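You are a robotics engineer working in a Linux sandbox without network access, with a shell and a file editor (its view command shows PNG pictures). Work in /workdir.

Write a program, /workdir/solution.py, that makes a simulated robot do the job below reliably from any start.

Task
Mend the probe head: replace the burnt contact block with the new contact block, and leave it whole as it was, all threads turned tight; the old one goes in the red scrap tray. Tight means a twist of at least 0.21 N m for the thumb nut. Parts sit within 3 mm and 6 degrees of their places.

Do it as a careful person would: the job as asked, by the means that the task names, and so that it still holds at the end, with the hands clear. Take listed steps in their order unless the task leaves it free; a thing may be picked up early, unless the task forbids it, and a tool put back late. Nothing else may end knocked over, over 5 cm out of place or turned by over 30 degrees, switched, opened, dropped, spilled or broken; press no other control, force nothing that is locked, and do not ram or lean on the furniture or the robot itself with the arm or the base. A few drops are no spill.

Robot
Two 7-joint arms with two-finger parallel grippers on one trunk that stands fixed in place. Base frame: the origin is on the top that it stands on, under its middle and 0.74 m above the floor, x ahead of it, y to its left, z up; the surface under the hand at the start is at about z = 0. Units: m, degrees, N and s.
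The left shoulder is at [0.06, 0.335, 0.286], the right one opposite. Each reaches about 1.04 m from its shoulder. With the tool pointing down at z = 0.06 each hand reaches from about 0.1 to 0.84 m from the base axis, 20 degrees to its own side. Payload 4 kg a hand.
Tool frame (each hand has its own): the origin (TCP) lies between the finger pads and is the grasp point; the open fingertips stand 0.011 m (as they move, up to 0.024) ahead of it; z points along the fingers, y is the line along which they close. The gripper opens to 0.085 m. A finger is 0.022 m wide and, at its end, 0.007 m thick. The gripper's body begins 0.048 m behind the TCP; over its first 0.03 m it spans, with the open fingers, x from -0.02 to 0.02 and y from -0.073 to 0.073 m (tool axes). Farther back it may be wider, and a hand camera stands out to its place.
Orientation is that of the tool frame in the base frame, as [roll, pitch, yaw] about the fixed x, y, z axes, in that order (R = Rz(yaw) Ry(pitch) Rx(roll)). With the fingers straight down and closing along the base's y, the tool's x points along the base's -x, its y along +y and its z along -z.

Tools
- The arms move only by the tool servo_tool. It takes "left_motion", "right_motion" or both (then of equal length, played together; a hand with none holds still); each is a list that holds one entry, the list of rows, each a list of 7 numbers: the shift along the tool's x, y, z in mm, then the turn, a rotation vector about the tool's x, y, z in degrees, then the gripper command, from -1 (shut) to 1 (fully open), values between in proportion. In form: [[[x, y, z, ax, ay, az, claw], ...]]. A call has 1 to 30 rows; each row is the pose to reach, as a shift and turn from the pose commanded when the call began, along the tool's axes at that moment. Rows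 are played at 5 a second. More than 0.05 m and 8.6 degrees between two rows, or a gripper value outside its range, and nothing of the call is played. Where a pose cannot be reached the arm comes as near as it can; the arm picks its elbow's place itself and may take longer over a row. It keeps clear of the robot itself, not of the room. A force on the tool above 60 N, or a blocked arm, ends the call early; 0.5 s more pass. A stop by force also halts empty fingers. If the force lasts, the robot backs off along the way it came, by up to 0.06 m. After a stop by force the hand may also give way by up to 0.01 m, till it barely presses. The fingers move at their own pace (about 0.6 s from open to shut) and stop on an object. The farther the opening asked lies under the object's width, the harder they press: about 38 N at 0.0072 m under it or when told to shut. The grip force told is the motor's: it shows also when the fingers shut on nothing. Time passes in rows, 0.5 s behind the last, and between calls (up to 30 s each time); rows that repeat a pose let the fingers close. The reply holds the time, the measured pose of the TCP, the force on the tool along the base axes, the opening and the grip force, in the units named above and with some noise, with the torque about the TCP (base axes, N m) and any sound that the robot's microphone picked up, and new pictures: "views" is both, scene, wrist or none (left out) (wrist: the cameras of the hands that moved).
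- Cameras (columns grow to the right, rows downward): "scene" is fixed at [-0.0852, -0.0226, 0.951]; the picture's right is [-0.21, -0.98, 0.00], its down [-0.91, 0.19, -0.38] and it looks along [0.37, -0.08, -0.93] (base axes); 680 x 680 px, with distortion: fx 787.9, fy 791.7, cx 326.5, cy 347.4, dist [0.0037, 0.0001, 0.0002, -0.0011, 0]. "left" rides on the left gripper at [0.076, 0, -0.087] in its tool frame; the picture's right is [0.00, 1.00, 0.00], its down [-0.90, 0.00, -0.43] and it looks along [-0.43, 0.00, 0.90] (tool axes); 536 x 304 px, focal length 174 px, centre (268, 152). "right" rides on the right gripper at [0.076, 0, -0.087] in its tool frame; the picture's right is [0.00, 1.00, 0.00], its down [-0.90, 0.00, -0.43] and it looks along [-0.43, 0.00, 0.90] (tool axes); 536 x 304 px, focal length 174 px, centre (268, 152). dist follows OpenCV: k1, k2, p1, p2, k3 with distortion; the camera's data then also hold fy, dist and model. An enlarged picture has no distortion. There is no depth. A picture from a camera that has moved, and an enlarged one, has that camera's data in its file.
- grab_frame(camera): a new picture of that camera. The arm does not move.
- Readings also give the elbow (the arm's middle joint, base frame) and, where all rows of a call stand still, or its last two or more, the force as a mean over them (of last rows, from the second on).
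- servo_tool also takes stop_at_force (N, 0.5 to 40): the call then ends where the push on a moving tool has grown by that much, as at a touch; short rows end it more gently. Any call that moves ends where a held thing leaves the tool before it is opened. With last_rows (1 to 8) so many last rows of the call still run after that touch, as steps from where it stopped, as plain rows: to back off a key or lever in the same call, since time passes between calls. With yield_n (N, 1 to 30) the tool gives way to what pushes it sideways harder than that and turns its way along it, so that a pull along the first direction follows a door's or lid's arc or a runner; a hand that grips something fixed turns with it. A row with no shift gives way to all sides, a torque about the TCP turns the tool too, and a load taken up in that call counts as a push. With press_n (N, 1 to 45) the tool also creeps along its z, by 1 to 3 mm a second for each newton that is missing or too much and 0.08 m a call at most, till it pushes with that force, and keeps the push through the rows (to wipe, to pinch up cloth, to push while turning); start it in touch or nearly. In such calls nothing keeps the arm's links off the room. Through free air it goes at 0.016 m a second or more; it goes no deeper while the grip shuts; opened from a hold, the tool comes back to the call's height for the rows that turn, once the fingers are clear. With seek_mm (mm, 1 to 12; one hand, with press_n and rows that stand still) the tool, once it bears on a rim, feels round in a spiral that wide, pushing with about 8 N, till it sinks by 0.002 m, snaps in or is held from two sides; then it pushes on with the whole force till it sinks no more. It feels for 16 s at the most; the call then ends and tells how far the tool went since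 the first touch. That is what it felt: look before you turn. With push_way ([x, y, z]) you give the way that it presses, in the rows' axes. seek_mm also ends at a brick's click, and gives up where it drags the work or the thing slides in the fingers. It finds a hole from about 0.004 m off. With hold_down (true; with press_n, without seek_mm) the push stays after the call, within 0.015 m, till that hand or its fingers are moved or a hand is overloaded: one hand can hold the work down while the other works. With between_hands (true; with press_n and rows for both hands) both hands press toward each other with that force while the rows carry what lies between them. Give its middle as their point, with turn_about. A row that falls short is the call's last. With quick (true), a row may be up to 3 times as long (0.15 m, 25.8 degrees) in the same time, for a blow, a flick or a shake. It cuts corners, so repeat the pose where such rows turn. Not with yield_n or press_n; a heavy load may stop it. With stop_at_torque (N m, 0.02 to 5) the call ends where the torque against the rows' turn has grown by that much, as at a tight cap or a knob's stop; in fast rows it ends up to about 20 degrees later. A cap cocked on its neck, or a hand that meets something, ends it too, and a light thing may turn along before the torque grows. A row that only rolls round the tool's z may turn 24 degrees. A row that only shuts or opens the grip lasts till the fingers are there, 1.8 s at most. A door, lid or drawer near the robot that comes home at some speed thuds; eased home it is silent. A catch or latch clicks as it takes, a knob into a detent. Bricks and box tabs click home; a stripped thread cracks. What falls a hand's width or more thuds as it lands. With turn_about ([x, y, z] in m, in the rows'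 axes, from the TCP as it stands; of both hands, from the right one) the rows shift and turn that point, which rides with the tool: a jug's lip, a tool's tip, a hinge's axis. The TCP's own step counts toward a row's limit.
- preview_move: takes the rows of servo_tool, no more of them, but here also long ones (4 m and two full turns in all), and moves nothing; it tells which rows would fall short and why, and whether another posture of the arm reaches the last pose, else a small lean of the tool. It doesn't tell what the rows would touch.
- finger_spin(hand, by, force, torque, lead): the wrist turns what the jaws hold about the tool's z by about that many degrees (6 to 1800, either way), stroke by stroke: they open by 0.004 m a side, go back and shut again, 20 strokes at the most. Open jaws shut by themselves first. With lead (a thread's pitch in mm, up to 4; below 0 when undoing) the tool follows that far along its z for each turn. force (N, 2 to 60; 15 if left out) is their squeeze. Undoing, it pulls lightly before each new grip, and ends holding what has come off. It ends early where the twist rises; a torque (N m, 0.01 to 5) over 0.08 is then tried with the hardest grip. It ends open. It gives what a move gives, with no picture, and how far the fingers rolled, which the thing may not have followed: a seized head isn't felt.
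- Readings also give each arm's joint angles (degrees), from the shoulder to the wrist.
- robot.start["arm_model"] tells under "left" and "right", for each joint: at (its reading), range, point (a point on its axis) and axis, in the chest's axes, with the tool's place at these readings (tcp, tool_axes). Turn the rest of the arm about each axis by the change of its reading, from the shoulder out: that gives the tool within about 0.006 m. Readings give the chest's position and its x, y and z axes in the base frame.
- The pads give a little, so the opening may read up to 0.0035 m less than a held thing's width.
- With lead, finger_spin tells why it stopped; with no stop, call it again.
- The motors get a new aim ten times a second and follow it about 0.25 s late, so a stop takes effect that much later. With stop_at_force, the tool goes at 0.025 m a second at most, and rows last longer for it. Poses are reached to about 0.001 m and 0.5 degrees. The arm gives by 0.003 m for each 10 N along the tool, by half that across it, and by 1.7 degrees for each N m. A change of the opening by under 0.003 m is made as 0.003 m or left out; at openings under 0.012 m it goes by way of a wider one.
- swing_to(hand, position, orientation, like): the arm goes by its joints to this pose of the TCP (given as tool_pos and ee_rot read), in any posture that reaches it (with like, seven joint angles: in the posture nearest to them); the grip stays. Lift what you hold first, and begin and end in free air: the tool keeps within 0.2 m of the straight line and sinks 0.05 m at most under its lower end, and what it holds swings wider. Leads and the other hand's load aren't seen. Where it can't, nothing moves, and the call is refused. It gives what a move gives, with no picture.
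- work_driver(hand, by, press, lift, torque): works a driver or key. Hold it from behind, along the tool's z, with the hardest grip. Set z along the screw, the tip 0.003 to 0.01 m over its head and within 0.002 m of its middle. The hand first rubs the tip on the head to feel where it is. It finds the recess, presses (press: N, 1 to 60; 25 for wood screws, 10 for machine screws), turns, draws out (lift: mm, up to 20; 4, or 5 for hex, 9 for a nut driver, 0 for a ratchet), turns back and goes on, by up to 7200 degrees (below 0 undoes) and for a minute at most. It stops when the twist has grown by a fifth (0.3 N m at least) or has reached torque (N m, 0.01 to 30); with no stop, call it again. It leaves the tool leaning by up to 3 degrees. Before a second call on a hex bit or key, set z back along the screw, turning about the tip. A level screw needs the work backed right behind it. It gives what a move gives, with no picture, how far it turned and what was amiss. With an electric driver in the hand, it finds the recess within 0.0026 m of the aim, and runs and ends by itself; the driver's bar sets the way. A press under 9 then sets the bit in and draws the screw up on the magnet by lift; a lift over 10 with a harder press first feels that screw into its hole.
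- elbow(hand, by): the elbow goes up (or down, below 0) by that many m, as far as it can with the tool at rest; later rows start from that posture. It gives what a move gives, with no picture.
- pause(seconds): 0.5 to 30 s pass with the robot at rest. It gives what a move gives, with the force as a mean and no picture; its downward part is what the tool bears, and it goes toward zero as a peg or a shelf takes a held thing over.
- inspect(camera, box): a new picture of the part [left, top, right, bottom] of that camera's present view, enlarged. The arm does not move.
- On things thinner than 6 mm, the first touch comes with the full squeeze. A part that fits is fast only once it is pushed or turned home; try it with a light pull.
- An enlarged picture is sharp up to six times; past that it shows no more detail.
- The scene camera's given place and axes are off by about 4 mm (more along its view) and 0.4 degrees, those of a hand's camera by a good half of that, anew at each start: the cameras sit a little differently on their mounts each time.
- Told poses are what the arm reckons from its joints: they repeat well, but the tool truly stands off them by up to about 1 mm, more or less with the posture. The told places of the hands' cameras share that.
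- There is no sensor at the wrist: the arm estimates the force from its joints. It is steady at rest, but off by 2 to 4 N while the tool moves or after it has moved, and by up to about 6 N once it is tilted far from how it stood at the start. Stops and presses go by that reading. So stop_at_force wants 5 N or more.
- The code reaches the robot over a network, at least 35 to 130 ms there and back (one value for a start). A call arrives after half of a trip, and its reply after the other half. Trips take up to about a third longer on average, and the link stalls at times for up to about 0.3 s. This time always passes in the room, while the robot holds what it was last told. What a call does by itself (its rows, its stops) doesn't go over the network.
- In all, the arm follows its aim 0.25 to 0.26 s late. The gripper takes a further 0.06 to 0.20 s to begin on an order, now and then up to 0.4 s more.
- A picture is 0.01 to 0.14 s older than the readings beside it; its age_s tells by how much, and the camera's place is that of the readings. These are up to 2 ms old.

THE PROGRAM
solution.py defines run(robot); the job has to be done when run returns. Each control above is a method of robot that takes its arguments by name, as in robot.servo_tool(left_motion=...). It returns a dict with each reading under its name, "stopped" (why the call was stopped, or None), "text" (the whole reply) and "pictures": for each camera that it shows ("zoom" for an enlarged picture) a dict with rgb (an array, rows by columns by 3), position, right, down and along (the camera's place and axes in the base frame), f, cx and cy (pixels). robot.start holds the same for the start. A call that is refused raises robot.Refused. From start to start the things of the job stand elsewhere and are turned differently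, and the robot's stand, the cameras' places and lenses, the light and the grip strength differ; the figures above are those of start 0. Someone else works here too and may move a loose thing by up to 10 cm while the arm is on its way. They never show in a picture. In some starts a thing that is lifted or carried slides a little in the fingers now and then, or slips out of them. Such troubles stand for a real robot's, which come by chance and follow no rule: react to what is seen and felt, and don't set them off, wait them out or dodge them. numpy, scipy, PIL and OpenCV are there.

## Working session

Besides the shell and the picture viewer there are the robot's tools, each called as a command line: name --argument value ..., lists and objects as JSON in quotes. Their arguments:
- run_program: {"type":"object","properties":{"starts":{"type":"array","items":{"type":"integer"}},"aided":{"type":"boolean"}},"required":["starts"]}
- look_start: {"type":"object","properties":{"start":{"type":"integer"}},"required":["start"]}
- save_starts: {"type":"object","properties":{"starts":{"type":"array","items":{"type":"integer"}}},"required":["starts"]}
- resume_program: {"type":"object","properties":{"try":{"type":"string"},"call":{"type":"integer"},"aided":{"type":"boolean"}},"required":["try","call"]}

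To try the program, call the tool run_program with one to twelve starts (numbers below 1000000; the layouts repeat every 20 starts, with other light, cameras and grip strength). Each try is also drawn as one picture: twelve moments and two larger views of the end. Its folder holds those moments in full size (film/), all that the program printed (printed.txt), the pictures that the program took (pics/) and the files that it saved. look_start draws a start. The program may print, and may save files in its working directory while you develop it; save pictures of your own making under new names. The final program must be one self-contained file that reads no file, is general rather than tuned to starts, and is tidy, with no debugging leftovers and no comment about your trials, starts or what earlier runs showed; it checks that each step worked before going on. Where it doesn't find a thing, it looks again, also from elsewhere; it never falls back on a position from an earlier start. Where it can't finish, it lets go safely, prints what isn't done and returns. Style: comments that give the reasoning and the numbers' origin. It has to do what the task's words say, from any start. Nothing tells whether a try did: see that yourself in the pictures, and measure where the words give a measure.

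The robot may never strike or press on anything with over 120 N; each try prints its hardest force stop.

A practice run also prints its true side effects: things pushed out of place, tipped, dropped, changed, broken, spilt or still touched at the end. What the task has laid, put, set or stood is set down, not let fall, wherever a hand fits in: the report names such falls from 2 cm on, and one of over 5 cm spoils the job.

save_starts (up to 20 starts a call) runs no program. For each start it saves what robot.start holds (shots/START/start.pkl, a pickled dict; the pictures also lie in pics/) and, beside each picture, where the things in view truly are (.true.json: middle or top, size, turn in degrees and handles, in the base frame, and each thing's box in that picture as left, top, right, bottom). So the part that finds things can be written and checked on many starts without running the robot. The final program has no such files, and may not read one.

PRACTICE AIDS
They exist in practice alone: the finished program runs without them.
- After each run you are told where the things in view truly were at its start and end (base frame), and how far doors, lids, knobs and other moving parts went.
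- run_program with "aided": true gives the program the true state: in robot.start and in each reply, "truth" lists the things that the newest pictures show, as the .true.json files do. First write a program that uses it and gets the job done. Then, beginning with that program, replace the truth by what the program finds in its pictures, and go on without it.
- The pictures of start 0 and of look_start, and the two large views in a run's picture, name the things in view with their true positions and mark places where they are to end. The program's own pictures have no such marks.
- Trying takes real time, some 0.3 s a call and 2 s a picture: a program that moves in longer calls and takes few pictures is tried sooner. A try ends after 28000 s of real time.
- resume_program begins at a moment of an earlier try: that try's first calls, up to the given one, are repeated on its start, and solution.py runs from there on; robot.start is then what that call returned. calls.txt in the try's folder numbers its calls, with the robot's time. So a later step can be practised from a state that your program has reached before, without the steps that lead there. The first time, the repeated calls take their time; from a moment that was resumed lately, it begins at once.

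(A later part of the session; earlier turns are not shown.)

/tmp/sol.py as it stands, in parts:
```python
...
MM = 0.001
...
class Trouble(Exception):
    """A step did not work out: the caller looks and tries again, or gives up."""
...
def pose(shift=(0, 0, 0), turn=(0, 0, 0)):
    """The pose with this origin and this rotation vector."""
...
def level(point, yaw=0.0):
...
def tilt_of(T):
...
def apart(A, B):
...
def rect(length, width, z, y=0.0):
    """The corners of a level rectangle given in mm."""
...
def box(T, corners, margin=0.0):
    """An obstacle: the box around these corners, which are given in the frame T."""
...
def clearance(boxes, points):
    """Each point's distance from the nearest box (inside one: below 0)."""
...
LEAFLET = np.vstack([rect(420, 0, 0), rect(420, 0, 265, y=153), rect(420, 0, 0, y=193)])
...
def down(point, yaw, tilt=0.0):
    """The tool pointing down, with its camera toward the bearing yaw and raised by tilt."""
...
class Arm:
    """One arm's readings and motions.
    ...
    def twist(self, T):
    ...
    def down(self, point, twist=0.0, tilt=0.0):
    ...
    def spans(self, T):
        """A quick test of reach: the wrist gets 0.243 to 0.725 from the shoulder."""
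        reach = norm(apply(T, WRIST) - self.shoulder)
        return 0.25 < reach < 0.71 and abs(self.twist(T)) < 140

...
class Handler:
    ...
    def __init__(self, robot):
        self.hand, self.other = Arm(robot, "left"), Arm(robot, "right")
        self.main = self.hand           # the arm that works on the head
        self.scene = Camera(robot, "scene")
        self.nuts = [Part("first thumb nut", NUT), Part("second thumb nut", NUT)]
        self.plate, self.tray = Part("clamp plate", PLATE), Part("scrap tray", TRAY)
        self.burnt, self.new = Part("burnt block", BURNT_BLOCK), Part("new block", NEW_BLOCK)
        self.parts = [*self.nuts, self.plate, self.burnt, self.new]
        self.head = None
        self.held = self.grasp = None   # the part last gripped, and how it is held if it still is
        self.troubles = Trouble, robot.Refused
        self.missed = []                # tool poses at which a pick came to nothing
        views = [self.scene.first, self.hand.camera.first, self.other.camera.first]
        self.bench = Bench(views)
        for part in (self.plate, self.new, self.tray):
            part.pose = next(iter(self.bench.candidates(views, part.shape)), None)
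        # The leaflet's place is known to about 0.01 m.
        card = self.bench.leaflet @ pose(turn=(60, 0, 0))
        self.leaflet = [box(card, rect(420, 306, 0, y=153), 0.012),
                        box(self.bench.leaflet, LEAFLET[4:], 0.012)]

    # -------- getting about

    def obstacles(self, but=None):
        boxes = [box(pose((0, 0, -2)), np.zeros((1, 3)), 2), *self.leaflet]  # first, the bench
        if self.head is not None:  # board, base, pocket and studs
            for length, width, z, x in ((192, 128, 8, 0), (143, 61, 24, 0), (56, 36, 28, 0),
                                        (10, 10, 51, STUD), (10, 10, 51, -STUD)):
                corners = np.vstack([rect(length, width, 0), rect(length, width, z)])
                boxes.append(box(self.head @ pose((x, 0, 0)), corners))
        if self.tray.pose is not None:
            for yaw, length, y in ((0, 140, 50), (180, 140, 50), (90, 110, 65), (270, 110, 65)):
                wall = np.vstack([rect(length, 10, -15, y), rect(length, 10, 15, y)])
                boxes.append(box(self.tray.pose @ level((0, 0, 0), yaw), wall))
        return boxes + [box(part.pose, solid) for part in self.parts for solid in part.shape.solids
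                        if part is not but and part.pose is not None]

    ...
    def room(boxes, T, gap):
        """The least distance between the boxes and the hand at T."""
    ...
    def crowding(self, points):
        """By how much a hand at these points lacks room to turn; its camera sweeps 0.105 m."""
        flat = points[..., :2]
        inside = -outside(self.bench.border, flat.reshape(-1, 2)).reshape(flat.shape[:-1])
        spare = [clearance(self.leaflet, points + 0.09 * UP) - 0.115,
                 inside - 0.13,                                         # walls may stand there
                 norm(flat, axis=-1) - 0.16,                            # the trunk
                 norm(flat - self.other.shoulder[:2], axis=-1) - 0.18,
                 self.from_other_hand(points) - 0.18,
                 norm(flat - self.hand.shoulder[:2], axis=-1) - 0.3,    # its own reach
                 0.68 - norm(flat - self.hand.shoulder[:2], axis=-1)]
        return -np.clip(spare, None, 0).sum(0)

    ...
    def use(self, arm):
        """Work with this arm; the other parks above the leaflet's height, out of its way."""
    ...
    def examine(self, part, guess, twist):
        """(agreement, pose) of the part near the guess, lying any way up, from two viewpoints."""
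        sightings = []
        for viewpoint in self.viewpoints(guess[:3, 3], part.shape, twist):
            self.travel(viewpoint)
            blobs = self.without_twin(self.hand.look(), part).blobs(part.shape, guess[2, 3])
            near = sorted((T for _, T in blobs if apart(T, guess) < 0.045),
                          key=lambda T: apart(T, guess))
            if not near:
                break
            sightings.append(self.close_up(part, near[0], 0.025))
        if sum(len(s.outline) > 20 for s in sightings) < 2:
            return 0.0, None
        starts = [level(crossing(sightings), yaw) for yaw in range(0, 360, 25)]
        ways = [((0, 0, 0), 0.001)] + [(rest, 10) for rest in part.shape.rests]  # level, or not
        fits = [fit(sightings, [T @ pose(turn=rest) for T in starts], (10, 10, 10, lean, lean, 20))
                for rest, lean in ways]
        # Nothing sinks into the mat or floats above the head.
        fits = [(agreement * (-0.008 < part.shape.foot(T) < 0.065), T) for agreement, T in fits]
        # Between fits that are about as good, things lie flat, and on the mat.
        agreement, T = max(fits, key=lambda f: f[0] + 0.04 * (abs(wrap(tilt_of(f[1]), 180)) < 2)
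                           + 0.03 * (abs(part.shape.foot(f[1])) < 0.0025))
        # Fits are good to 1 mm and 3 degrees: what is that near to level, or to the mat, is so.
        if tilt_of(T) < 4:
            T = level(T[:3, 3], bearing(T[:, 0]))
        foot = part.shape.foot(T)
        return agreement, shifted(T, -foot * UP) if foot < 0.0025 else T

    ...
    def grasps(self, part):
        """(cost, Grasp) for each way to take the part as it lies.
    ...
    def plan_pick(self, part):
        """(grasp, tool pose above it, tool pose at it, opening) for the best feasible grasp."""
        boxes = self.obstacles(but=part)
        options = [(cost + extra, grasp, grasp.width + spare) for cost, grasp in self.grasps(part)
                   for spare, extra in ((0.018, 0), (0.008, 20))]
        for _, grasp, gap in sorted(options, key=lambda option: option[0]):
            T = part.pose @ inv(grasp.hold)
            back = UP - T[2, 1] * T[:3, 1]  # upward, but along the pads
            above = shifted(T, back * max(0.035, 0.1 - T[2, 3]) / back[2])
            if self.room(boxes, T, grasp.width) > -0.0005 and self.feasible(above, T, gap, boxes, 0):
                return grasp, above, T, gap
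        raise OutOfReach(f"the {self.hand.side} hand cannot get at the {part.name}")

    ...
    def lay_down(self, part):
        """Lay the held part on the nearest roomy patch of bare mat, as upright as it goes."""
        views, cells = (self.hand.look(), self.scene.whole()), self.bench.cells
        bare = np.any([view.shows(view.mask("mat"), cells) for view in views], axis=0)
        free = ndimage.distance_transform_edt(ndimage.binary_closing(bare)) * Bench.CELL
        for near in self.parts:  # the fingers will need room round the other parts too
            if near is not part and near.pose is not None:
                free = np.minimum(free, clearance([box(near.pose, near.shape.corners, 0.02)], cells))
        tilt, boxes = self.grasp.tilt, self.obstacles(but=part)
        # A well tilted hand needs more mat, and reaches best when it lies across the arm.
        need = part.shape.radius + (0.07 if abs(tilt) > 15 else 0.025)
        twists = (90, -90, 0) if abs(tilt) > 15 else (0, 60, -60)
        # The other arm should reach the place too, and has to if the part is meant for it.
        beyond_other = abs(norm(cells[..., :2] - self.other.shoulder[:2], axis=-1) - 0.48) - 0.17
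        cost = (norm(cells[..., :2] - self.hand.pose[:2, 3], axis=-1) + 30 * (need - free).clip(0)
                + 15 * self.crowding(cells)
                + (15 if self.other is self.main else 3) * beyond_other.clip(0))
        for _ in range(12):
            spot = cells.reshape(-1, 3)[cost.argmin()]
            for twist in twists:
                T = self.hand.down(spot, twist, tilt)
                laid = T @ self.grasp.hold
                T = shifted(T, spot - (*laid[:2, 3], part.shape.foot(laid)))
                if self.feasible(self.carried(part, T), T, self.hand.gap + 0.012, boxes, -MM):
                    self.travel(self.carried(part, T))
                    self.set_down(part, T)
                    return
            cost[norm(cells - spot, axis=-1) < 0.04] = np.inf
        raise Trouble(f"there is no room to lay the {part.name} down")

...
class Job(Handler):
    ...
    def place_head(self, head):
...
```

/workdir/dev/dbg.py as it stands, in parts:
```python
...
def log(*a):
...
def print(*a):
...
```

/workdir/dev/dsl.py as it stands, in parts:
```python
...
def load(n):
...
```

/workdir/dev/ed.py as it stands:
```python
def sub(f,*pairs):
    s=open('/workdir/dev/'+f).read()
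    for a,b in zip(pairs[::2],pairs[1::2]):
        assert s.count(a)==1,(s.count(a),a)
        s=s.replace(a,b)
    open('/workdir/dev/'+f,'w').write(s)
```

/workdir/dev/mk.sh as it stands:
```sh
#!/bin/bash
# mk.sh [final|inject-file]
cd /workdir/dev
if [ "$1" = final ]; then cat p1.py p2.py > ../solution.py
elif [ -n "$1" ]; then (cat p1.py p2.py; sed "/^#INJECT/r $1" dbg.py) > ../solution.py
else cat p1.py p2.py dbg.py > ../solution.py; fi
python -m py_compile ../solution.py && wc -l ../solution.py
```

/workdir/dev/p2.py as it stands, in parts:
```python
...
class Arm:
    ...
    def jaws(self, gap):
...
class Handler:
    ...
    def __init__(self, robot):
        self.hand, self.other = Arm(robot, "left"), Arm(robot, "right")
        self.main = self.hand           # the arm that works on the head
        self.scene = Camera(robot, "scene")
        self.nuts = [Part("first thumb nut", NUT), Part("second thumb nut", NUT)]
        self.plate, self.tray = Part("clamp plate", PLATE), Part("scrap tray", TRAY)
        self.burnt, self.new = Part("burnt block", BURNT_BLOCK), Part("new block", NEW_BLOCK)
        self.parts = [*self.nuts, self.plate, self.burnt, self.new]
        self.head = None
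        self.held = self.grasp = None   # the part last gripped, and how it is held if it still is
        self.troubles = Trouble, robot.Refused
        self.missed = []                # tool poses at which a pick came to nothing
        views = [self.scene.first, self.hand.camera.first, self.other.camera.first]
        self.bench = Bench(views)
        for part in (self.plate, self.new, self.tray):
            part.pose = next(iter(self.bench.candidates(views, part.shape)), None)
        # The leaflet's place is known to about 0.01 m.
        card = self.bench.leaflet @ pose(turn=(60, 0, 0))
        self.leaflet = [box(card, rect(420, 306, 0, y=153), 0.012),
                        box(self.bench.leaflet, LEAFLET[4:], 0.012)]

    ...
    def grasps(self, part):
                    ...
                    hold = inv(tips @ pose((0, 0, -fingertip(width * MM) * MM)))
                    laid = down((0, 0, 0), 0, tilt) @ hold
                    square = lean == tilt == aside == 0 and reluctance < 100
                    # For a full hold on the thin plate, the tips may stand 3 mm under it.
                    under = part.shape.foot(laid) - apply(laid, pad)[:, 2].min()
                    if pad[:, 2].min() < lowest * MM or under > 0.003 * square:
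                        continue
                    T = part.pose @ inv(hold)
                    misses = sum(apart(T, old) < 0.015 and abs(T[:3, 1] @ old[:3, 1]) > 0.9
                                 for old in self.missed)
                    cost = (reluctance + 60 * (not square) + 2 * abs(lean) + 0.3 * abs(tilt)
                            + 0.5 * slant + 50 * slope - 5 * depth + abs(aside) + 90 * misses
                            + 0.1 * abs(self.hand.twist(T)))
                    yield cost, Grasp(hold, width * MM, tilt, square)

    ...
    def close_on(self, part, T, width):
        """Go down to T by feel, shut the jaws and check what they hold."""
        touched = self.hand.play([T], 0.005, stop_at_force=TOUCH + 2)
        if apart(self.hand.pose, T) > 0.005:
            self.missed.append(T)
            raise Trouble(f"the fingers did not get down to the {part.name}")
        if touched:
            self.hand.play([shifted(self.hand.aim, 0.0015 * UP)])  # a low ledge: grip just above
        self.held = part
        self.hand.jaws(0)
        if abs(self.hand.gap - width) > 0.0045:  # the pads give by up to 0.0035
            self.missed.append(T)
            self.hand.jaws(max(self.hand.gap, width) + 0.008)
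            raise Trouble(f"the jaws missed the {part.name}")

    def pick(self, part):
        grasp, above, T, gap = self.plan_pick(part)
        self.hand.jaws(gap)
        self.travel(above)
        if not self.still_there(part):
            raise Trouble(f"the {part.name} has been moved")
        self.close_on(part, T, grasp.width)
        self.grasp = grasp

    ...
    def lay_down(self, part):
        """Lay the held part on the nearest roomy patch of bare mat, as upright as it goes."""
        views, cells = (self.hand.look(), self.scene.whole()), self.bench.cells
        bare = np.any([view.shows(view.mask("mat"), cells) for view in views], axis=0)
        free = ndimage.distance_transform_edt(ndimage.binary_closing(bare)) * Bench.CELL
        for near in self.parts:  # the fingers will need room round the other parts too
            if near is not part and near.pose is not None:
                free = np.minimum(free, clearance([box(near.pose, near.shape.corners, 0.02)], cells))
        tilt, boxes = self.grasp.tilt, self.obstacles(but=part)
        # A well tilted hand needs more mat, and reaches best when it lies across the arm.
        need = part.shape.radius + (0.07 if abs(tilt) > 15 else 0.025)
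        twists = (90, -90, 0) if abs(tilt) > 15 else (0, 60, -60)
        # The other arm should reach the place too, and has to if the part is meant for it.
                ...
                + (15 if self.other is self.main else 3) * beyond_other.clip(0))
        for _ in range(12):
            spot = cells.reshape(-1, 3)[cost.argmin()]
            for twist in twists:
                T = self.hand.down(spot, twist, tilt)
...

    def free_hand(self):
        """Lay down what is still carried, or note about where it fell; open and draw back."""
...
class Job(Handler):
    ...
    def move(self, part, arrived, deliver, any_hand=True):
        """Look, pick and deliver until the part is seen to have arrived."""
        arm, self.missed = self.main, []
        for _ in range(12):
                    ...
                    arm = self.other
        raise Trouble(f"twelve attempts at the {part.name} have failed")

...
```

View /tmp/a.png

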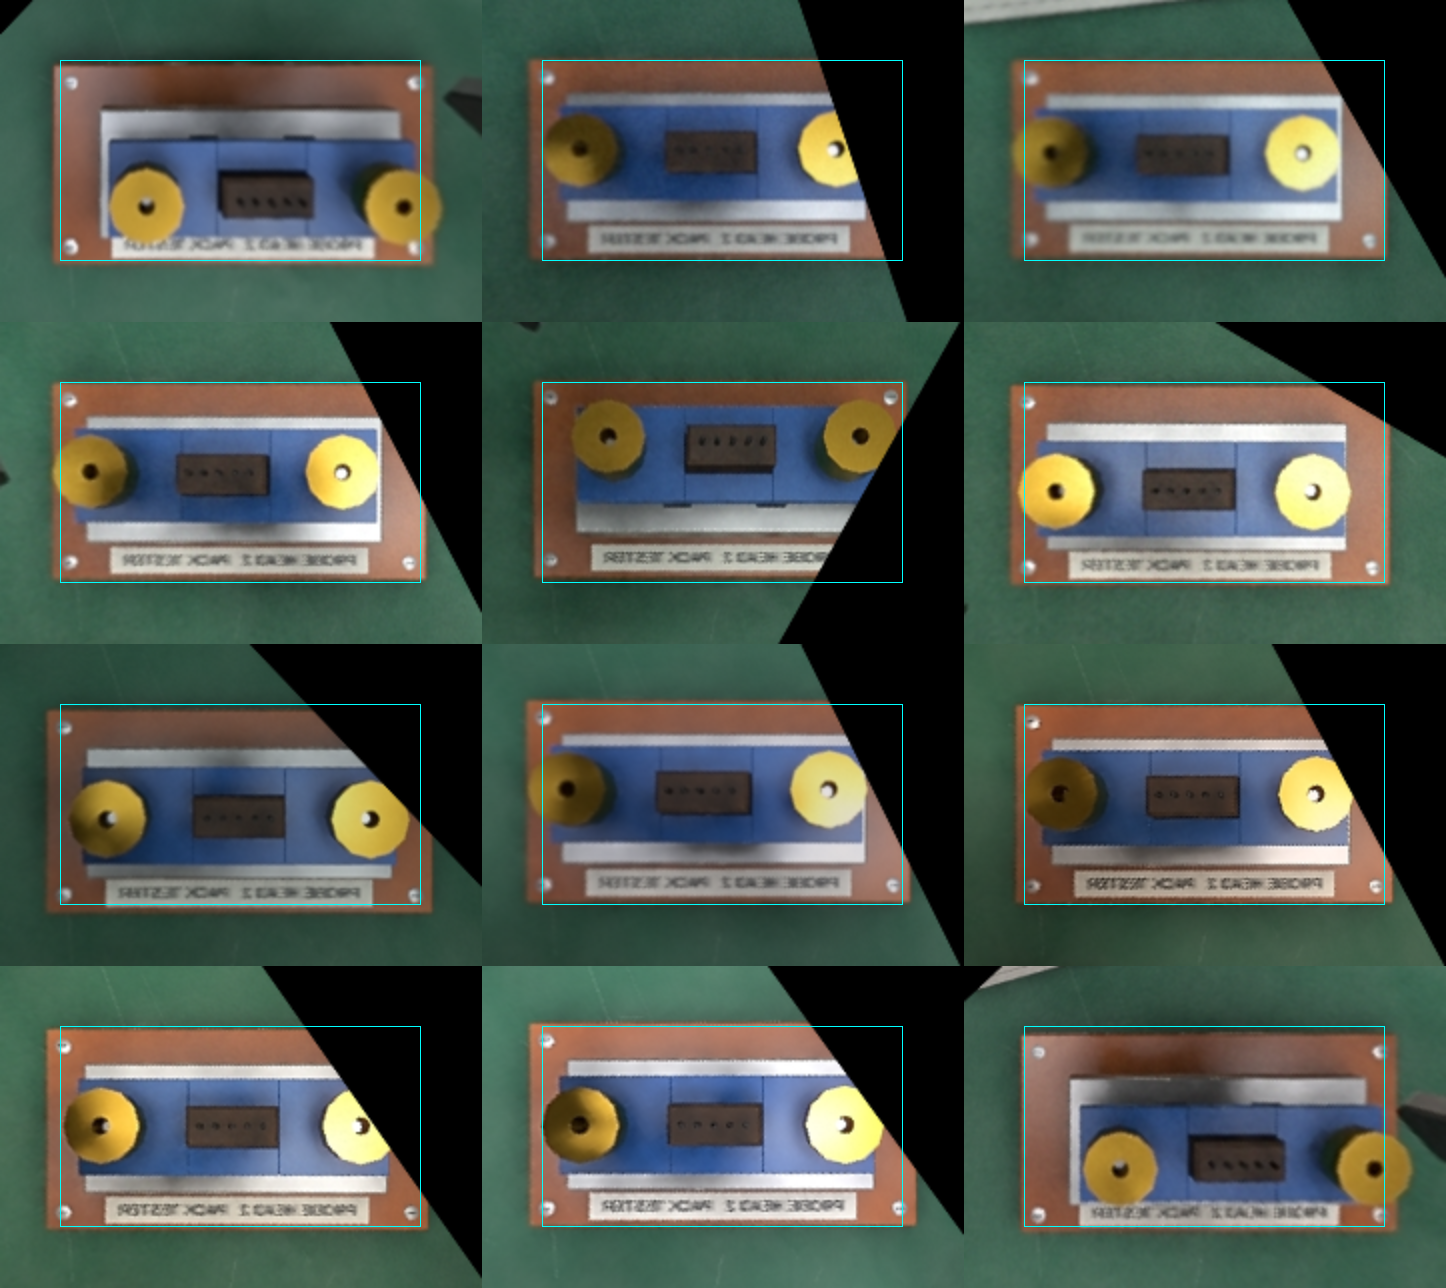

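```bash
cd /workdir/dev && python - <<'E'
from ed import sub
sub('p2.py',
'''        # The leaflet's place is known to about 0.01 m.
        card = self.bench.leaflet @ pose(turn=(60, 0, 0))
        self.leaflet = [box(card, rect(420, 306, 0, y=153), 0.012),
                        box(self.bench.leaflet, LEAFLET[4:], 0.012)]
''','',
'''    def obstacles(self, but=None):
        boxes = [box(pose((0, 0, -2)), np.zeros((1, 3)), 2), *self.leaflet]  # first, the bench
''','''    def leaflet(self, margin=0.012):
        """Its card and its prop as obstacles; their place is known to about 0.01 m."""
        card = self.bench.leaflet @ pose(turn=(60, 0, 0))
        return [box(card, rect(420, 306, 0, y=153), margin),
                box(self.bench.leaflet, LEAFLET[4:], margin)]

    def obstacles(self, but=None, leaflet_margin=0.012):
        bench = box(pose((0, 0, -2)), np.zeros((1, 3)), 2)
        boxes = [bench, *self.leaflet(leaflet_margin)]
''',
'((192, 128, 8, 0),','((191, 101, 8, 0),',
'clearance(self.leaflet, points','clearance(self.leaflet(), points',
'return 0.25 < reach','return 0.27 < reach',
'''        boxes = self.obstacles(but=part)
        options = [(cost + extra, grasp, grasp.width + spare) for cost, grasp in self.grasps(part)
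                   for spare, extra in ((0.018, 0), (0.008, 20))]
        for _, grasp, gap in sorted(options, key=lambda option: option[0]):
''','''        # In a tight spot the jaws open less.  For a part that has come to rest against the
        # leaflet, its margin goes too: the hand descends by feel.
        ways = [(0, 0.018, self.obstacles(part)), (20, 0.008, self.obstacles(part)),
                (200, 0.008, self.obstacles(part, 0)), (400, 0.008, self.obstacles(part, -0.01))]
        options = [(cost + extra, grasp, grasp.width + spare, boxes)
                   for cost, grasp in self.grasps(part) for extra, spare, boxes in ways]
        for _, grasp, gap, boxes in sorted(options, key=lambda option: option[0]):
''',
'''        # A well tilted hand needs more mat, and reaches best when it lies across the arm.
        need = part.shape.radius + (0.07 if abs(tilt) > 15 else 0.025)
        twists = (90, -90, 0) if abs(tilt) > 15 else (0, 60, -60)
''','''        # Righting a part takes a tilted hand.  That needs more mat, and reaches best when it
        # lies across the arm.
        righting = abs(tilt) > 15 or tilt_of(self.grasp.hold) < 145
        need = part.shape.radius + (0.07 if righting else 0.025)
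        twists = (90, -90, 0) if righting else (0, 60, -60)
''',
'''        # Fits are good to 1 mm and 3 degrees: what is that near to level, or to the mat, is so.
        if tilt_of(T) < 4:
''','''        # Fits are good to 1 mm and 3 degrees on the head, and to twice that down on the mat.
        # What is that near to level, or to the mat, is so.
        if tilt_of(T) < (4 if T[2, 3] > 0.03 else 7):
''')
E
cat p1.py p2.py > /tmp/sol.py && cat > t16.py <<'E'
import sys; sys.path.insert(0,'/tmp')
from sol import *; import pickle,types,re,time
np.set_printoptions(precision=3,suppress=True,linewidth=200)
Arm.jaws=lambda s,g:0; Arm.rise=lambda s,z:0; Arm.back_to_front=lambda s:False; Arm.can_reach=lambda *a:True
def tr(s,T): s.hand.pose=s.hand.aim=T
Job.travel=tr
def P(p,yaw,roll=0,pitch=0): return level(np.array(p)*MM,yaw)@pose(turn=(roll,pitch,0))
for s,head,name,T in ((6,P((280,146,0),-87),'new',P((347.9,150.4,12.7),-92.8,132.9)),(11,P((362,124,0),-150),0,P((461.1,32.4,14),106.8,90)),(11,P((362,124,0),-150),0,P((461.1,32.4,14),106.8,-90)),
   (7,P((256,185,0),-78),'plate',P((210.6,121.7,10),-73.9,16.7)),(4,P((343,180,0),-102),'burnt',P((394.7,-15.1,14.1),-45.6,90)),(4,P((343,180,0),-102),'burnt',P((394.7,-15.1,14.1),-45.6,-90))):
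    rb=types.SimpleNamespace(start=pickle.load(open('../shots/%d/start.pkl'%s,'rb')),Refused=KeyError)
    j=Job(rb); j.place_head(head); part=getattr(j,name) if name else j.nuts[1]; part.pose=T
    for k in range(2):
        j.use(j.other); t=time.time()
        try:
            g,a,G,gap=j.plan_pick(part); print(s,j.hand.side,g.width,g.tilt,'slant %d twist %d laid %d'%(180-tilt_of(G),j.hand.twist(G),tilt_of(down((0,0,0),0,g.tilt)@g.hold)),gap,'room %.4f'%j.room(j.leaflet(0),G,gap),'%.1fs'%(time.time()-t))
        except Trouble as e: print(s,e,time.time()-t)
E
python t16.py
```

```text
6 right 0.048 -30 slant 12 twist -62 laid 90 0.066 room 0.0141 0.0s
6 left 0.048 -30 slant 12 twist 29 laid 90 0.066 room 0.0141 0.0s
11 right 0.027 0 slant 30 twist -26 laid 89 0.035 room 0.0045 0.5s
11 left 0.027 30 slant 52 twist 38 laid 14 0.035 room 0.0033 0.5s
11 right 0.027 -30 slant 52 twist -14 laid 14 0.035 room 0.0032 0.5s
11 left 0.027 0 slant 29 twist 52 laid 90 0.035 room 0.0044 0.6s
7 right 0.04 0 slant 16 twist 37 laid 0 0.057999999999999996 room 0.1721 0.7s
7 left 0.04 0 slant 16 twist -15 laid 0 0.057999999999999996 room 0.1721 0.6s
4 right 0.036000000000000004 0 slant 0 twist 0 laid 90 0.054000000000000006 room 0.0941 0.1s
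4 left 0.036000000000000004 60 slant 14 twist -87 laid 14 0.054000000000000006 room 0.0989 0.1s
4 right 0.036000000000000004 60 slant 30 twist 0 laid 0 0.054000000000000006 room 0.0222 0.0s
4 left 0.036000000000000004 60 slant 30 twist 88 laid 0 0.054000000000000006 room 0.0222 0.0s
```

```bash
cd /workdir/dev && python - <<'E'
from ed import sub
sub('p2.py',
'''        self.missed = []                # tool poses at which a pick came to nothing
''','''        self.tried = []                 # tool poses of the earlier picks in this move of a part
''',
'''                    misses = sum(apart(T, old) < 0.015 and abs(T[:3, 1] @ old[:3, 1]) > 0.9
                                 for old in self.missed)
''','''                    tries = sum(apart(T, old) < 0.012 and abs(T[:3, 1] @ old[:3, 1]) > 0.9
                                for old in self.tried)
''','+ 90 * misses','+ 60 * tries',
'''            self.missed.append(T)
            raise Trouble(f"the fingers''','''            raise Trouble(f"the fingers''',
'''            self.missed.append(T)
            self.hand.jaws(max''','''            self.hand.jaws(max''',
'''        self.close_on(part, T, grasp.width)
''','''        self.tried.append(T)
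        self.close_on(part, T, grasp.width)
''',
'arm, self.missed = self.main, []','arm, self.tried = self.main, []',
'''        for _ in range(12):
            spot = cells''','''        for old in self.tried:  # where the part has lain already, it would fare no better
            cost += 0.2 * (norm(cells[..., :2] - old[:2, 3], axis=-1) < 0.04)
        for _ in range(12):
            spot = cells''',
'''        for _ in range(12):
            try:
                self.free_hand()''','''        for _ in range(16):  # one fall may take five picks to mend
            try:
                self.free_hand()''','twelve attempts','sixteen attempts')
E
./mk.sh inj.py
```

```text
1494 ../solution.py
```

run_program --starts '[44,46,51,67,68,72,73,74,75,78,79,81]' --aided true

```text
start 44: the program ran to its end; ended at 1436 s after 826 calls; force stops 0; side effects: none; picture: runs/023_start44/film.png
truly, at the start (base frame, m): new contact block middle [0.094, 0.092, 0.017], turned 156.0 degrees; clamp plate middle [0.343, 0.18, 0.039], turned -102.0 degrees; thumb nut middle [0.353, 0.227, 0.05], turned -102.0 degrees; thumb nut middle [0.333, 0.133, 0.05], turned -102.0 degrees; burnt contact block middle [0.343, 0.18, 0.04], turned -102.0 degrees; red scrap tray top [0.453, -0.142, 0.004], turned -97.0 degrees; red scrap tray middle [0.453, -0.142, 0.015], turned -97.0 degrees; leaflet middle [0.584, 0.18, 0.133], turned -82.0 degrees
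truly, at the end (base frame, m): new contact block middle [0.343, 0.18, 0.04], turned 78.0 degrees; clamp plate middle [0.342, 0.181, 0.039], turned -102.0 degrees; thumb nut middle [0.353, 0.227, 0.05], turned 101.0 degrees; thumb nut middle [0.333, 0.133, 0.05], turned -176.0 degrees; burnt contact block middle [0.454, -0.141, 0.021], turned -153.0 degrees; red scrap tray top [0.453, -0.142, 0.004], turned -97.0 degrees; red scrap tray middle [0.453, -0.142, 0.015], turned -97.0 degrees; leaflet middle [0.584, 0.18, 0.133], turned -82.0 degrees
482   INJECTED drop of second thumb nut tilt 0
602   INJECTED drop of clamp plate tilt 0
690   INJECTED drop of burnt block tilt 34
788   INJECTED drop of new block tilt 0
clock 1435 calls 826 real 1560

start 46: the program ran to its end; ended at 1005 s after 550 calls; force stops 0; side effects: none; picture: runs/023_start46/film.png
truly, at the start (base frame, m): new contact block middle [0.26, -0.115, 0.023], turned -73.0 degrees; clamp plate middle [0.28, 0.146, 0.039], turned -87.0 degrees; thumb nut middle [0.278, 0.194, 0.05], turned -87.0 degrees; thumb nut middle [0.283, 0.098, 0.05], turned -87.0 degrees; burnt contact block middle [0.28, 0.146, 0.04], turned -87.0 degrees; red scrap tray top [0.492, -0.157, 0.004], turned -68.0 degrees; leaflet middle [0.465, 0.227, 0.133], turned -93.0 degrees; red scrap tray middle [0.492, -0.157, 0.015], turned -68.0 degrees
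truly, at the end (base frame, m): new contact block middle [0.373, -0.01, 0.011], turned -99.0 degrees; clamp plate middle [0.135, 0.129, 0.003], turned -99.0 degrees; thumb nut middle [0.16, -0.01, 0.008], turned 38.0 degrees; thumb nut middle [0.229, 0.02, 0.008], turned 29.0 degrees; burnt contact block middle [0.482, -0.152, 0.015], turned -59.0 degrees; red scrap tray top [0.492, -0.157, 0.004], turned -68.0 degrees; red scrap tray middle [0.492, -0.157, 0.015], turned -68.0 degrees; leaflet middle [0.468, 0.23, 0.133], turned -93.0 degrees
567   INJECTED drop of burnt block tilt 0
622   stopped in row 7 (right hand): the held thing left the tool; the commanded pose is now the measured one
664   the fingers did not get down to the new block
693   the fingers did not get down to the new block
718   the fingers did not get down to the new block
742   the fingers did not get down to the new block
766   the fingers did not get down to the new block
791   the fingers did not get down to the new block
814   the fingers did not get down to the new block
839   the fingers did not get down to the new block
864   the fingers did not get down to the new block
887   the fingers did not get down to the new block
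910   the fingers did not get down to the new block
933   the fingers did not get down to the new block
956   the fingers did not get down to the new block
979   the fingers did not get down to the new block
1001   the fingers did not get down to the new block
1001 Stopped: sixteen attempts at the new block have failed.  Not done: fit the new block; fit the clamp plate; screw on the first thumb nut; screw on the 
clock 1004 calls 550 real 1170

start 51: the program ran to its end; ended at 1566 s after 1026 calls; force stops 0; side effects: none; picture: runs/023_start51/film.png
truly, at the start (base frame, m): new contact block middle [0.107, 0.159, 0.017], turned 172.0 degrees; clamp plate middle [0.362, 0.124, 0.039], turned -150.0 degrees; thumb nut middle [0.404, 0.148, 0.05], turned -150.0 degrees; thumb nut middle [0.321, 0.1, 0.05], turned -150.0 degrees; burnt contact block middle [0.362, 0.124, 0.04], turned -150.0 degrees; red scrap tray top [0.172, -0.13, 0.004], turned 171.0 degrees; leaflet middle [0.545, -0.056, 0.133], turned -165.0 degrees; red scrap tray middle [0.172, -0.13, 0.015], turned 171.0 degrees
truly, at the end (base frame, m): new contact block middle [0.362, 0.124, 0.04], turned 30.0 degrees; clamp plate middle [0.362, 0.125, 0.039], turned -150.0 degrees; thumb nut middle [0.404, 0.148, 0.05], turned 93.0 degrees; thumb nut middle [0.321, 0.1, 0.05], turned 158.0 degrees; burnt contact block middle [0.172, -0.13, 0.021], turned 62.0 degrees; red scrap tray top [0.172, -0.13, 0.004], turned 171.0 degrees; red scrap tray middle [0.172, -0.13, 0.015], turned 171.0 degrees; leaflet middle [0.545, -0.056, 0.133], turned -165.0 degrees
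459   INJECTED drop of second thumb nut tilt 0
553   INJECTED drop of burnt block tilt 35
903   INJECTED drop of new block tilt 25
1161   the jaws missed the second thumb nut
clock 1565 calls 1026 real 1789

start 67: the program ran to its end; ended at 1598 s after 903 calls; force stops 0; side effects: none; picture: runs/023_start67/film.png
truly, at the start (base frame, m): new contact block middle [0.194, -0.056, 0.017], turned -171.0 degrees; clamp plate middle [0.256, 0.185, 0.039], turned -78.0 degrees; thumb nut middle [0.247, 0.232, 0.05], turned -78.0 degrees; thumb nut middle [0.266, 0.138, 0.05], turned -78.0 degrees; burnt contact block middle [0.256, 0.185, 0.04], turned -78.0 degrees; red scrap tray top [0.339, -0.178, 0.004], turned -53.0 degrees; leaflet middle [0.474, 0.27, 0.133], turned -67.0 degrees; red scrap tray middle [0.339, -0.178, 0.015], turned -53.0 degrees
truly, at the end (base frame, m): new contact block middle [0.256, 0.185, 0.04], turned -78.0 degrees; clamp plate middle [0.256, 0.185, 0.039], turned -78.0 degrees; thumb nut middle [0.247, 0.232, 0.05], turned 145.0 degrees; thumb nut middle [0.266, 0.138, 0.05], turned -102.0 degrees; burnt contact block middle [0.339, -0.177, 0.021], turned -150.0 degrees; red scrap tray top [0.339, -0.178, 0.004], turned -53.0 degrees; red scrap tray middle [0.339, -0.178, 0.015], turned -53.0 degrees
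460   INJECTED drop of second thumb nut tilt 0
642   INJECTED drop of clamp plate tilt 0
734   INJECTED drop of burnt block tilt 0
876   INJECTED drop of new block tilt 0
1162   the jaws missed the second thumb nut
clock 1597 calls 903 real 1759

start 68: the program ran to its end; ended at 1380 s after 807 calls; force stops 0; side effects: none; picture: runs/023_start68/film.png
truly, at the start (base frame, m): new contact block middle [0.354, 0.203, 0.017], turned 43.0 degrees; clamp plate middle [0.447, 0.076, 0.039], turned -167.0 degrees; thumb nut middle [0.494, 0.087, 0.05], turned -167.0 degrees; thumb nut middle [0.4, 0.065, 0.05], turned -167.0 degrees; burnt contact block middle [0.447, 0.076, 0.04], turned -167.0 degrees; red scrap tray top [0.237, -0.184, 0.004], turned 160.0 degrees; leaflet middle [0.6, -0.19, 0.133], turned -170.0 degrees; red scrap tray middle [0.237, -0.184, 0.015], turned 160.0 degrees
truly, at the end (base frame, m): new contact block middle [0.447, 0.076, 0.04], turned 13.0 degrees; clamp plate middle [0.447, 0.077, 0.039], turned -167.0 degrees; thumb nut middle [0.494, 0.087, 0.05], turned 30.0 degrees; thumb nut middle [0.4, 0.065, 0.05], turned 102.0 degrees; burnt contact block middle [0.251, -0.208, 0.021], turned 38.0 degrees; red scrap tray top [0.237, -0.184, 0.004], turned 159.0 degrees; red scrap tray middle [0.237, -0.184, 0.015], turned 159.0 degrees; leaflet middle [0.6, -0.19, 0.133], turned -170.0 degrees
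555   INJECTED drop of burnt block tilt 34
616   INJECTED drop of new block tilt 34
684   the jaws missed the clamp plate
749   INJECTED drop of first thumb nut tilt 25
clock 1379 calls 807 real 1565

start 72: the program ran to its end; ended at 1621 s after 928 calls; force stops 0; side effects: none; picture: runs/023_start72/film.png
truly, at the start (base frame, m): new contact block middle [0.335, 0.021, 0.017], turned 173.0 degrees; clamp plate middle [0.199, 0.031, 0.039], turned -99.0 degrees; thumb nut middle [0.207, 0.078, 0.05], turned -99.0 degrees; thumb nut middle [0.192, -0.017, 0.05], turned -99.0 degrees; burnt contact block middle [0.199, 0.031, 0.04], turned -99.0 degrees; red scrap tray top [0.324, -0.268, 0.004], turned -96.0 degrees; leaflet middle [0.53, 0.06, 0.133], turned -100.0 degrees; red scrap tray middle [0.324, -0.268, 0.015], turned -96.0 degrees
truly, at the end (base frame, m): new contact block middle [0.199, 0.031, 0.04], turned 81.0 degrees; clamp plate middle [0.199, 0.032, 0.039], turned -99.0 degrees; thumb nut middle [0.207, 0.078, 0.05], turned -116.0 degrees; thumb nut middle [0.192, -0.017, 0.05], turned -33.0 degrees; burnt contact block middle [0.324, -0.266, 0.021], turned 15.0 degrees; red scrap tray top [0.324, -0.268, 0.004], turned -96.0 degrees; red scrap tray middle [0.324, -0.268, 0.015], turned -96.0 degrees; leaflet middle [0.531, 0.06, 0.133], turned -100.0 degrees
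544   INJECTED drop of burnt block tilt 0
564   the fingers did not get down to the burnt block
614   the right hand cannot get at the burnt block
831   the new block has been moved
874   INJECTED drop of new block tilt 25
949   INJECTED drop of clamp plate tilt 0
1194   INJECTED drop of second thumb nut tilt 24
1231   the fingers did not get down to the second thumb nut
clock 1620 calls 928 real 1795

start 73: the program ran to its end; ended at 1132 s after 602 calls; force stops 0; side effects: none; picture: runs/023_start73/film.png
truly, at the start (base frame, m): new contact block middle [0.151, -0.218, 0.017], turned 91.0 degrees; clamp plate middle [0.311, 0.024, 0.039], turned -103.0 degrees; thumb nut middle [0.322, 0.071, 0.05], turned -103.0 degrees; thumb nut middle [0.3, -0.023, 0.05], turned -103.0 degrees; burnt contact block middle [0.311, 0.024, 0.04], turned -103.0 degrees; red scrap tray top [0.358, -0.305, 0.004], turned -103.0 degrees; leaflet middle [0.601, -0.106, 0.133], turned -107.0 degrees; red scrap tray middle [0.358, -0.305, 0.015], turned -103.0 degrees
truly, at the end (base frame, m): new contact block middle [0.151, -0.218, 0.017], turned 91.0 degrees; clamp plate middle [0.417, -0.025, 0.003], turned -115.0 degrees; thumb nut middle [0.235, 0.084, 0.008], turned -2.0 degrees; thumb nut middle [0.139, -0.08, 0.008], turned 167.0 degrees; burnt contact block middle [0.399, -0.227, 0.012], turned -126.0 degrees; red scrap tray top [0.355, -0.311, 0.004], turned -104.0 degrees; red scrap tray middle [0.355, -0.311, 0.015], turned -104.0 degrees; leaflet middle [0.601, -0.106, 0.133], turned -107.0 degrees
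281   INJECTED drop of first thumb nut tilt 25
646   INJECTED drop of clamp plate tilt 0
703   INJECTED drop of burnt block tilt 25
710   the left hand cannot get at the burnt block
736   the right hand cannot get at the burnt block
776   the jaws missed the burnt block
817   the jaws missed the burnt block
856   the fingers did not get down to the burnt block
897   the jaws missed the burnt block
929   the left hand cannot get at the burnt block
950   the right hand cannot get at the burnt block
997   the jaws missed the burnt block
1014   the left hand cannot get at the burnt block
1036   the right hand cannot get at the burnt block
1056   the left hand cannot get at the burnt block
1079   the right hand cannot get at the burnt block
1100   the left hand cannot get at the burnt block
1124   the right hand cannot get at the burnt block
1124 Stopped: sixteen attempts at the burnt block have failed.  Not done: put the burnt block in the tray; fit the new block; fit the clamp plate; screw on
clock 1131 calls 602 real 1281

start 74: the program ran to its end; ended at 1502 s after 984 calls; force stops 0; side effects: none; picture: runs/023_start74/film.png
truly, at the start (base frame, m): new contact block middle [0.141, 0.212, 0.017], turned -57.0 degrees; clamp plate middle [0.288, 0.178, 0.039], turned -86.0 degrees; thumb nut middle [0.285, 0.226, 0.05], turned -86.0 degrees; thumb nut middle [0.291, 0.13, 0.05], turned -86.0 degrees; burnt contact block middle [0.288, 0.178, 0.04], turned -86.0 degrees; red scrap tray top [0.455, -0.157, 0.004], turned -85.0 degrees; leaflet middle [0.554, 0.29, 0.133], turned -76.0 degrees; red scrap tray middle [0.455, -0.157, 0.015], turned -85.0 degrees
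truly, at the end (base frame, m): new contact block middle [0.287, 0.178, 0.04], turned 94.0 degrees; clamp plate middle [0.287, 0.178, 0.039], turned -86.0 degrees; thumb nut middle [0.285, 0.226, 0.05], turned 126.0 degrees; thumb nut middle [0.291, 0.13, 0.05], turned -150.0 degrees; burnt contact block middle [0.456, -0.157, 0.021], turned -156.0 degrees; red scrap tray top [0.455, -0.157, 0.004], turned -85.0 degrees; red scrap tray middle [0.455, -0.157, 0.015], turned -85.0 degrees
490   INJECTED drop of clamp plate tilt 0
577   INJECTED drop of burnt block tilt 25
670   INJECTED drop of new block tilt 25
994   the jaws missed the second thumb nut
1033   INJECTED drop of second thumb nut tilt 0
clock 1502 calls 984 real 1637

start 75: the program ran to its end; ended at 1533 s after 884 calls; force stops 0; side effects: none; picture: runs/023_start75/film.png
truly, at the start (base frame, m): new contact block middle [0.117, 0.043, 0.017], turned -114.0 degrees; clamp plate middle [0.252, 0.147, 0.039], turned -76.0 degrees; thumb nut middle [0.241, 0.193, 0.05], turned -76.0 degrees; thumb nut middle [0.264, 0.1, 0.05], turned -76.0 degrees; burnt contact block middle [0.252, 0.147, 0.04], turned -76.0 degrees; red scrap tray top [0.476, -0.149, 0.004], turned -82.0 degrees; leaflet middle [0.447, 0.326, 0.133], turned -87.0 degrees; red scrap tray middle [0.476, -0.149, 0.015], turned -82.0 degrees
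truly, at the end (base frame, m): new contact block middle [0.252, 0.146, 0.04], turned -76.0 degrees; clamp plate middle [0.252, 0.147, 0.039], turned -76.0 degrees; thumb nut middle [0.241, 0.193, 0.05], turned -160.0 degrees; thumb nut middle [0.264, 0.1, 0.05], turned -158.0 degrees; burnt contact block middle [0.475, -0.149, 0.021], turned -156.0 degrees; red scrap tray top [0.476, -0.149, 0.004], turned -82.0 degrees; red scrap tray middle [0.476, -0.149, 0.015], turned -82.0 degrees; leaflet middle [0.448, 0.326, 0.133], turned -86.0 degrees
271   INJECTED drop of first thumb nut tilt 0
532   INJECTED drop of clamp plate tilt 0
607   INJECTED drop of burnt block tilt 25
671   the new block has been moved
717   INJECTED drop of new block tilt 0
772   the fingers did not get down to the new block
984   stopped in row 4 (right hand): the held thing left the tool; the commanded pose is now the measured one
clock 1532 calls 884 real 1620

start 78: the program ran to its end; ended at 1278 s after 728 calls; force stops 0; side effects: none; picture: runs/023_start78/film.png
truly, at the start (base frame, m): new contact block middle [0.142, 0.182, 0.017], turned -51.0 degrees; clamp plate middle [0.275, 0.148, 0.039], turned -98.0 degrees; thumb nut middle [0.282, 0.196, 0.05], turned -98.0 degrees; thumb nut middle [0.268, 0.101, 0.05], turned -98.0 degrees; burnt contact block middle [0.275, 0.148, 0.04], turned -98.0 degrees; red scrap tray top [0.443, -0.167, 0.004], turned -94.0 degrees; leaflet middle [0.571, 0.222, 0.133], turned -108.0 degrees; red scrap tray middle [0.443, -0.167, 0.015], turned -94.0 degrees
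truly, at the end (base frame, m): new contact block middle [0.275, 0.148, 0.04], turned 82.0 degrees; clamp plate middle [0.274, 0.148, 0.039], turned -98.0 degrees; thumb nut middle [0.282, 0.196, 0.05], turned -119.0 degrees; thumb nut middle [0.268, 0.101, 0.05], turned -136.0 degrees; burnt contact block middle [0.444, -0.168, 0.021], turned -156.0 degrees; red scrap tray top [0.443, -0.167, 0.004], turned -94.0 degrees; red scrap tray middle [0.443, -0.167, 0.015], turned -94.0 degrees
234   INJECTED drop of first thumb nut tilt 34
520   INJECTED drop of clamp plate tilt 0
604   INJECTED drop of new block tilt 24
clock 1277 calls 728 real 1422

start 79: the program ran to its end; ended at 2049 s after 1298 calls; force stops 0; side effects: none; picture: runs/023_start79/film.png
truly, at the start (base frame, m): new contact block middle [0.162, 0.163, 0.017], turned 122.0 degrees; clamp plate middle [0.263, 0.203, 0.039], turned -83.0 degrees; thumb nut middle [0.257, 0.25, 0.05], turned -83.0 degrees; thumb nut middle [0.268, 0.155, 0.05], turned -83.0 degrees; burnt contact block middle [0.263, 0.203, 0.04], turned -83.0 degrees; red scrap tray top [0.46, -0.086, 0.004], turned -99.0 degrees; red scrap tray middle [0.46, -0.086, 0.015], turned -99.0 degrees; leaflet middle [0.449, 0.315, 0.133], turned -78.0 degrees
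truly, at the end (base frame, m): new contact block middle [0.262, 0.203, 0.04], turned 97.0 degrees; clamp plate middle [0.262, 0.203, 0.039], turned -83.0 degrees; thumb nut middle [0.257, 0.25, 0.05], turned -31.0 degrees; thumb nut middle [0.268, 0.155, 0.05], turned -164.0 degrees; burnt contact block middle [0.46, -0.086, 0.021], turned -148.0 degrees; red scrap tray top [0.46, -0.086, 0.004], turned -99.0 degrees; red scrap tray middle [0.46, -0.086, 0.015], turned -99.0 degrees
447   INJECTED drop of second thumb nut tilt 0
511   stopped in row 9 (right hand): the held thing left the tool; the commanded pose is now the measured one
629   stopped in row 13 (right hand): the arm was blocked (hand on something outside); the commanded pose is now the measured one
771   INJECTED drop of new block tilt 25
865   the new block sits askew in the fingers
879   there is nothing under the new block
892   there is nothing under the new block
904   there is nothing under the new block
935   stopped in row 10 (right hand): the held thing left the tool; the commanded pose is now the measured one
1063   the jaws missed the clamp plate
1092   INJECTED drop of clamp plate tilt 0
clock 2048 calls 1298 real 2069

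start 81: the program ran to its end; ended at 1722 s after 1166 calls; force stops 0; side effects: none; picture: runs/023_start81/film.png
truly, at the start (base frame, m): new contact block middle [0.147, 0.005, 0.023], turned 145.0 degrees; clamp plate middle [0.256, 0.131, 0.039], turned -133.0 degrees; thumb nut middle [0.288, 0.167, 0.05], turned -133.0 degrees; thumb nut middle [0.224, 0.096, 0.05], turned -133.0 degrees; burnt contact block middle [0.256, 0.131, 0.04], turned -133.0 degrees; red scrap tray top [0.176, -0.15, 0.004], turned -161.0 degrees; leaflet middle [0.498, 0.025, 0.133], turned -144.0 degrees; red scrap tray middle [0.176, -0.15, 0.015], turned -161.0 degrees
truly, at the end (base frame, m): new contact block middle [0.256, 0.131, 0.041], turned 47.0 degrees; clamp plate middle [0.256, 0.131, 0.039], turned -133.0 degrees; thumb nut middle [0.276, 0.271, 0.008], turned -12.0 degrees; thumb nut middle [0.181, 0.17, 0.008], turned -148.0 degrees; burnt contact block middle [0.176, -0.15, 0.021], turned 58.0 degrees; red scrap tray top [0.176, -0.15, 0.004], turned -161.0 degrees; leaflet middle [0.54, 0.062, 0.076], turned -142.0 degrees; red scrap tray middle [0.176, -0.15, 0.015], turned -161.0 degrees
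267   INJECTED drop of first thumb nut tilt 0
571   INJECTED drop of clamp plate tilt 0
643   INJECTED drop of burnt block tilt 0
682   something lies where the burnt block was to go
771   stopped in row 6 (right hand): the arm was blocked (upper arm on something outside); the commanded pose is now the measured one
813   stopped in row 4 (right hand): the arm was blocked; the commanded pose is now the measured one
983   there is nothing under the first thumb nut
1033   there is nothing under the first thumb nut
1076   stopped in row 8 (right hand): the arm was blocked; the commanded pose is now the measured one
1124   there is nothing under the first thumb nut
1174   there is nothing under the first thumb nut
1215   stopped in row 8 (right hand): the arm was blocked; the commanded pose is now the measured one
1256   stopped in row 8 (right hand): the arm was blocked (upper arm on something outside); the commanded pose is now the measured one
1296   stopped in row 7 (right hand): the arm was blocked (upper arm on something outside); the commanded pose is now the measured one
1345   there is nothing under the first thumb nut
1396   there is nothing under the first thumb nut
1448   there is nothing under the first thumb nut
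1500   there is nothing under the first thumb nut
1549   there is nothing under the first thumb nut
1602   there is nothing under the first thumb nut
1652   there is nothing under the first thumb nut
1703   there is nothing under the first thumb nut
1703 Stopped: sixteen attempts at the first thumb nut have failed.  Not done: screw on the first thumb nut; screw on the second thumb nut; turn both nuts t
clock 1721 calls 1166 real 1880
```

```bash
cd /workdir && cat > dev/lg.sh <<'E'
#!/bin/bash
# lg.sh run t0 t1 [width]
echo "== $1"; awk -v a=$2 -v b=$3 '$1>=a && $1<=b' /workdir/runs/$1/log.txt | grep -v "fit2\|stroke\|preview\|elbow \[\|force on the tool changed" | cut -c1-${4:-170}
E
chmod +x dev/lg.sh; dev/lg.sh 023_start51 1135 1175; dev/lg.sh 023_start67 1140 1175; dev/lg.sh 023_start68 665 700; dev/lg.sh 023_start74 970 1005; dev/lg.sh 023_start79 1045 1075; dev/lg.sh 023_start46 610 720
```

```text
== 023_start51
1140.5 EXAM first thumb nut 0 0.76 [320.6  99.9  51.2] y-37.6 t0.0
1140.5 >> Done: screw on the first thumb nut
1148.4 EXAM second thumb nut 0 0.97 [407.4  54.6   8. ] y79.4 t0.0
1148.4 PICK second thumb nut w 0.027 tilt 0 sq True [407.4  54.6  25.5] y49.4 t180.0 twist 0 gap 0.045 hold [ 0.  -0.  17.5] y-30.0 t180.0
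1155.4 still second thumb nut True
1161.7 >>   the jaws missed the second thumb nut
1166.5 EXAM second thumb nut 0 0.00 None
1168.1 EXAM second thumb nut 100 0.00 None
1174.8 EXAM second thumb nut -100 0.00 None
== 023_start67
1148.6 EXAM second thumb nut 0 0.85 [539.4 -93.3   8. ] y34.0 t0.0
1148.6 PICK second thumb nut w 0.027 tilt 0 sq True [539.4 -93.3  25.5] y34.0 t180.0 twist 7 gap 0.045 hold [ 0.  -0.  17.5] y-0.0 t180.0
1155.4 still second thumb nut True
1162.0 >>   the jaws missed the second thumb nut
1166.2 EXAM second thumb nut 0 0.00 None
1170.0 EXAM second thumb nut 100 0.00 None
== 023_start68
 672.1 EXAM clamp plate 0 0.84 [454.6 294.5   9.8] y-5.5 t0.0
 672.1 PICK clamp plate w 0.04 tilt 0 sq True [454.6 294.5  26.6] y-5.5 t180.0 twist 0 gap 0.058 hold [ 0.  -0.  16.8] y-0.0 t180.0
 677.4 still clamp plate True
 684.4 >>   the jaws missed the clamp plate
 690.9 EXAM clamp plate 0 0.86 [457.5 304.9   5.8] y-5.7 t0.0
 690.9 PICK clamp plate w 0.04 tilt 0 sq True [457.5 304.9  22.7] y-5.7 t180.0 twist -1 gap 0.058 hold [ 0.  -0.  16.8] y-0.0 t180.0
 696.9 still clamp plate True
== 023_start74
 971.9 EXAM first thumb nut 0 0.75 [290.5 129.6  50.5] y117.8 t0.0
 971.9 >> Done: screw on the first thumb nut
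 980.6 EXAM second thumb nut 0 0.88 [215.2  60.4   8. ] y61.8 t0.0
 980.6 PICK second thumb nut w 0.027 tilt 0 sq True [215.2  60.4  25.5] y61.8 t180.0 twist -7 gap 0.045 hold [ 0.  -0.  17.5] y-0.0 t180.0
 987.1 still second thumb nut True
 994.0 >>   the jaws missed the second thumb nut
 998.1 EXAM second thumb nut 0 0.00 None
1001.8 EXAM second thumb nut 100 0.00 None
== 023_start79
1051.6 EXAM clamp plate 0 0.85 [ 15.  160.6   9.9] y95.4 t0.0
1051.6 PICK clamp plate w 0.04 tilt 0 sq True [ 15.  160.6  26.8] y95.4 t180.0 twist 0 gap 0.058 hold [ 0.  -0.  16.8] y-0.0 t180.0
1056.7 still clamp plate True
1063.4 >>   the jaws missed the clamp plate
1072.6 EXAM clamp plate 0 0.91 [ 14.5 160.3   3. ] y95.4 t0.0
1072.6 PICK clamp plate w 0.04 tilt 0 sq True [ 14.5 160.3  22.8] y95.4 t180.0 twist 0 gap 0.058 hold [ 0.  -0.  19.8] y-0.0 t180.0
== 023_start46
 613.6 still new block True
 618.1 closed 0.0161 F 38.2 [0.3 0.5 0.2] fz 1.4
 622.7 servo_tool ['stopped in row 7 (right hand): the held thing left the tool; the commanded pose is now the measured one'] [77.8, 10.8]
 622.7 >>   stopped in row 7 (right hand): the held thing left the tool; the commanded pose is now the measured one
 628.5 EXAM new block 0 0.00 None
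 633.5 EXAM new block 100 0.00 None
 639.7 EXAM new block -100 0.00 None
 647.1 EXAM new block 0 0.75 [372.  -12.   11.4] y-98.6 t112.0
 647.1 PICK new block w 0.036 tilt 0 sq False [355.3  -9.6  26.5] y-8.7 t158.0 twist -56 gap 0.044 hold [10.  -0.  20.3] y90.0 t90.0
 661.2 still new block True
 664.9 >>   the fingers did not get down to the new block
 676.0 EXAM new block 0 0.78 [372.2 -12.1  11.5] y-98.9 t111.7
 676.0 PICK new block w 0.036 tilt 0 sq False [355.6  -9.6  26.6] y-9.0 t158.3 twist -56 gap 0.044 hold [10.  -0.  20.3] y90.0 t90.0
 689.6 still new block True
 693.2 >>   the fingers did not get down to the new block
 702.4 EXAM new block 0 0.78 [372.3 -12.2  11.6] y-98.6 t111.7
 702.4 PICK new block w 0.036 tilt 0 sq False [355.6  -9.8  26.8] y-8.9 t158.3 twist -56 gap 0.044 hold [10.  -0.  20.3] y90.0 t90.0
 714.9 still new block True
 718.6 >>   the fingers did not get down to the new block
```

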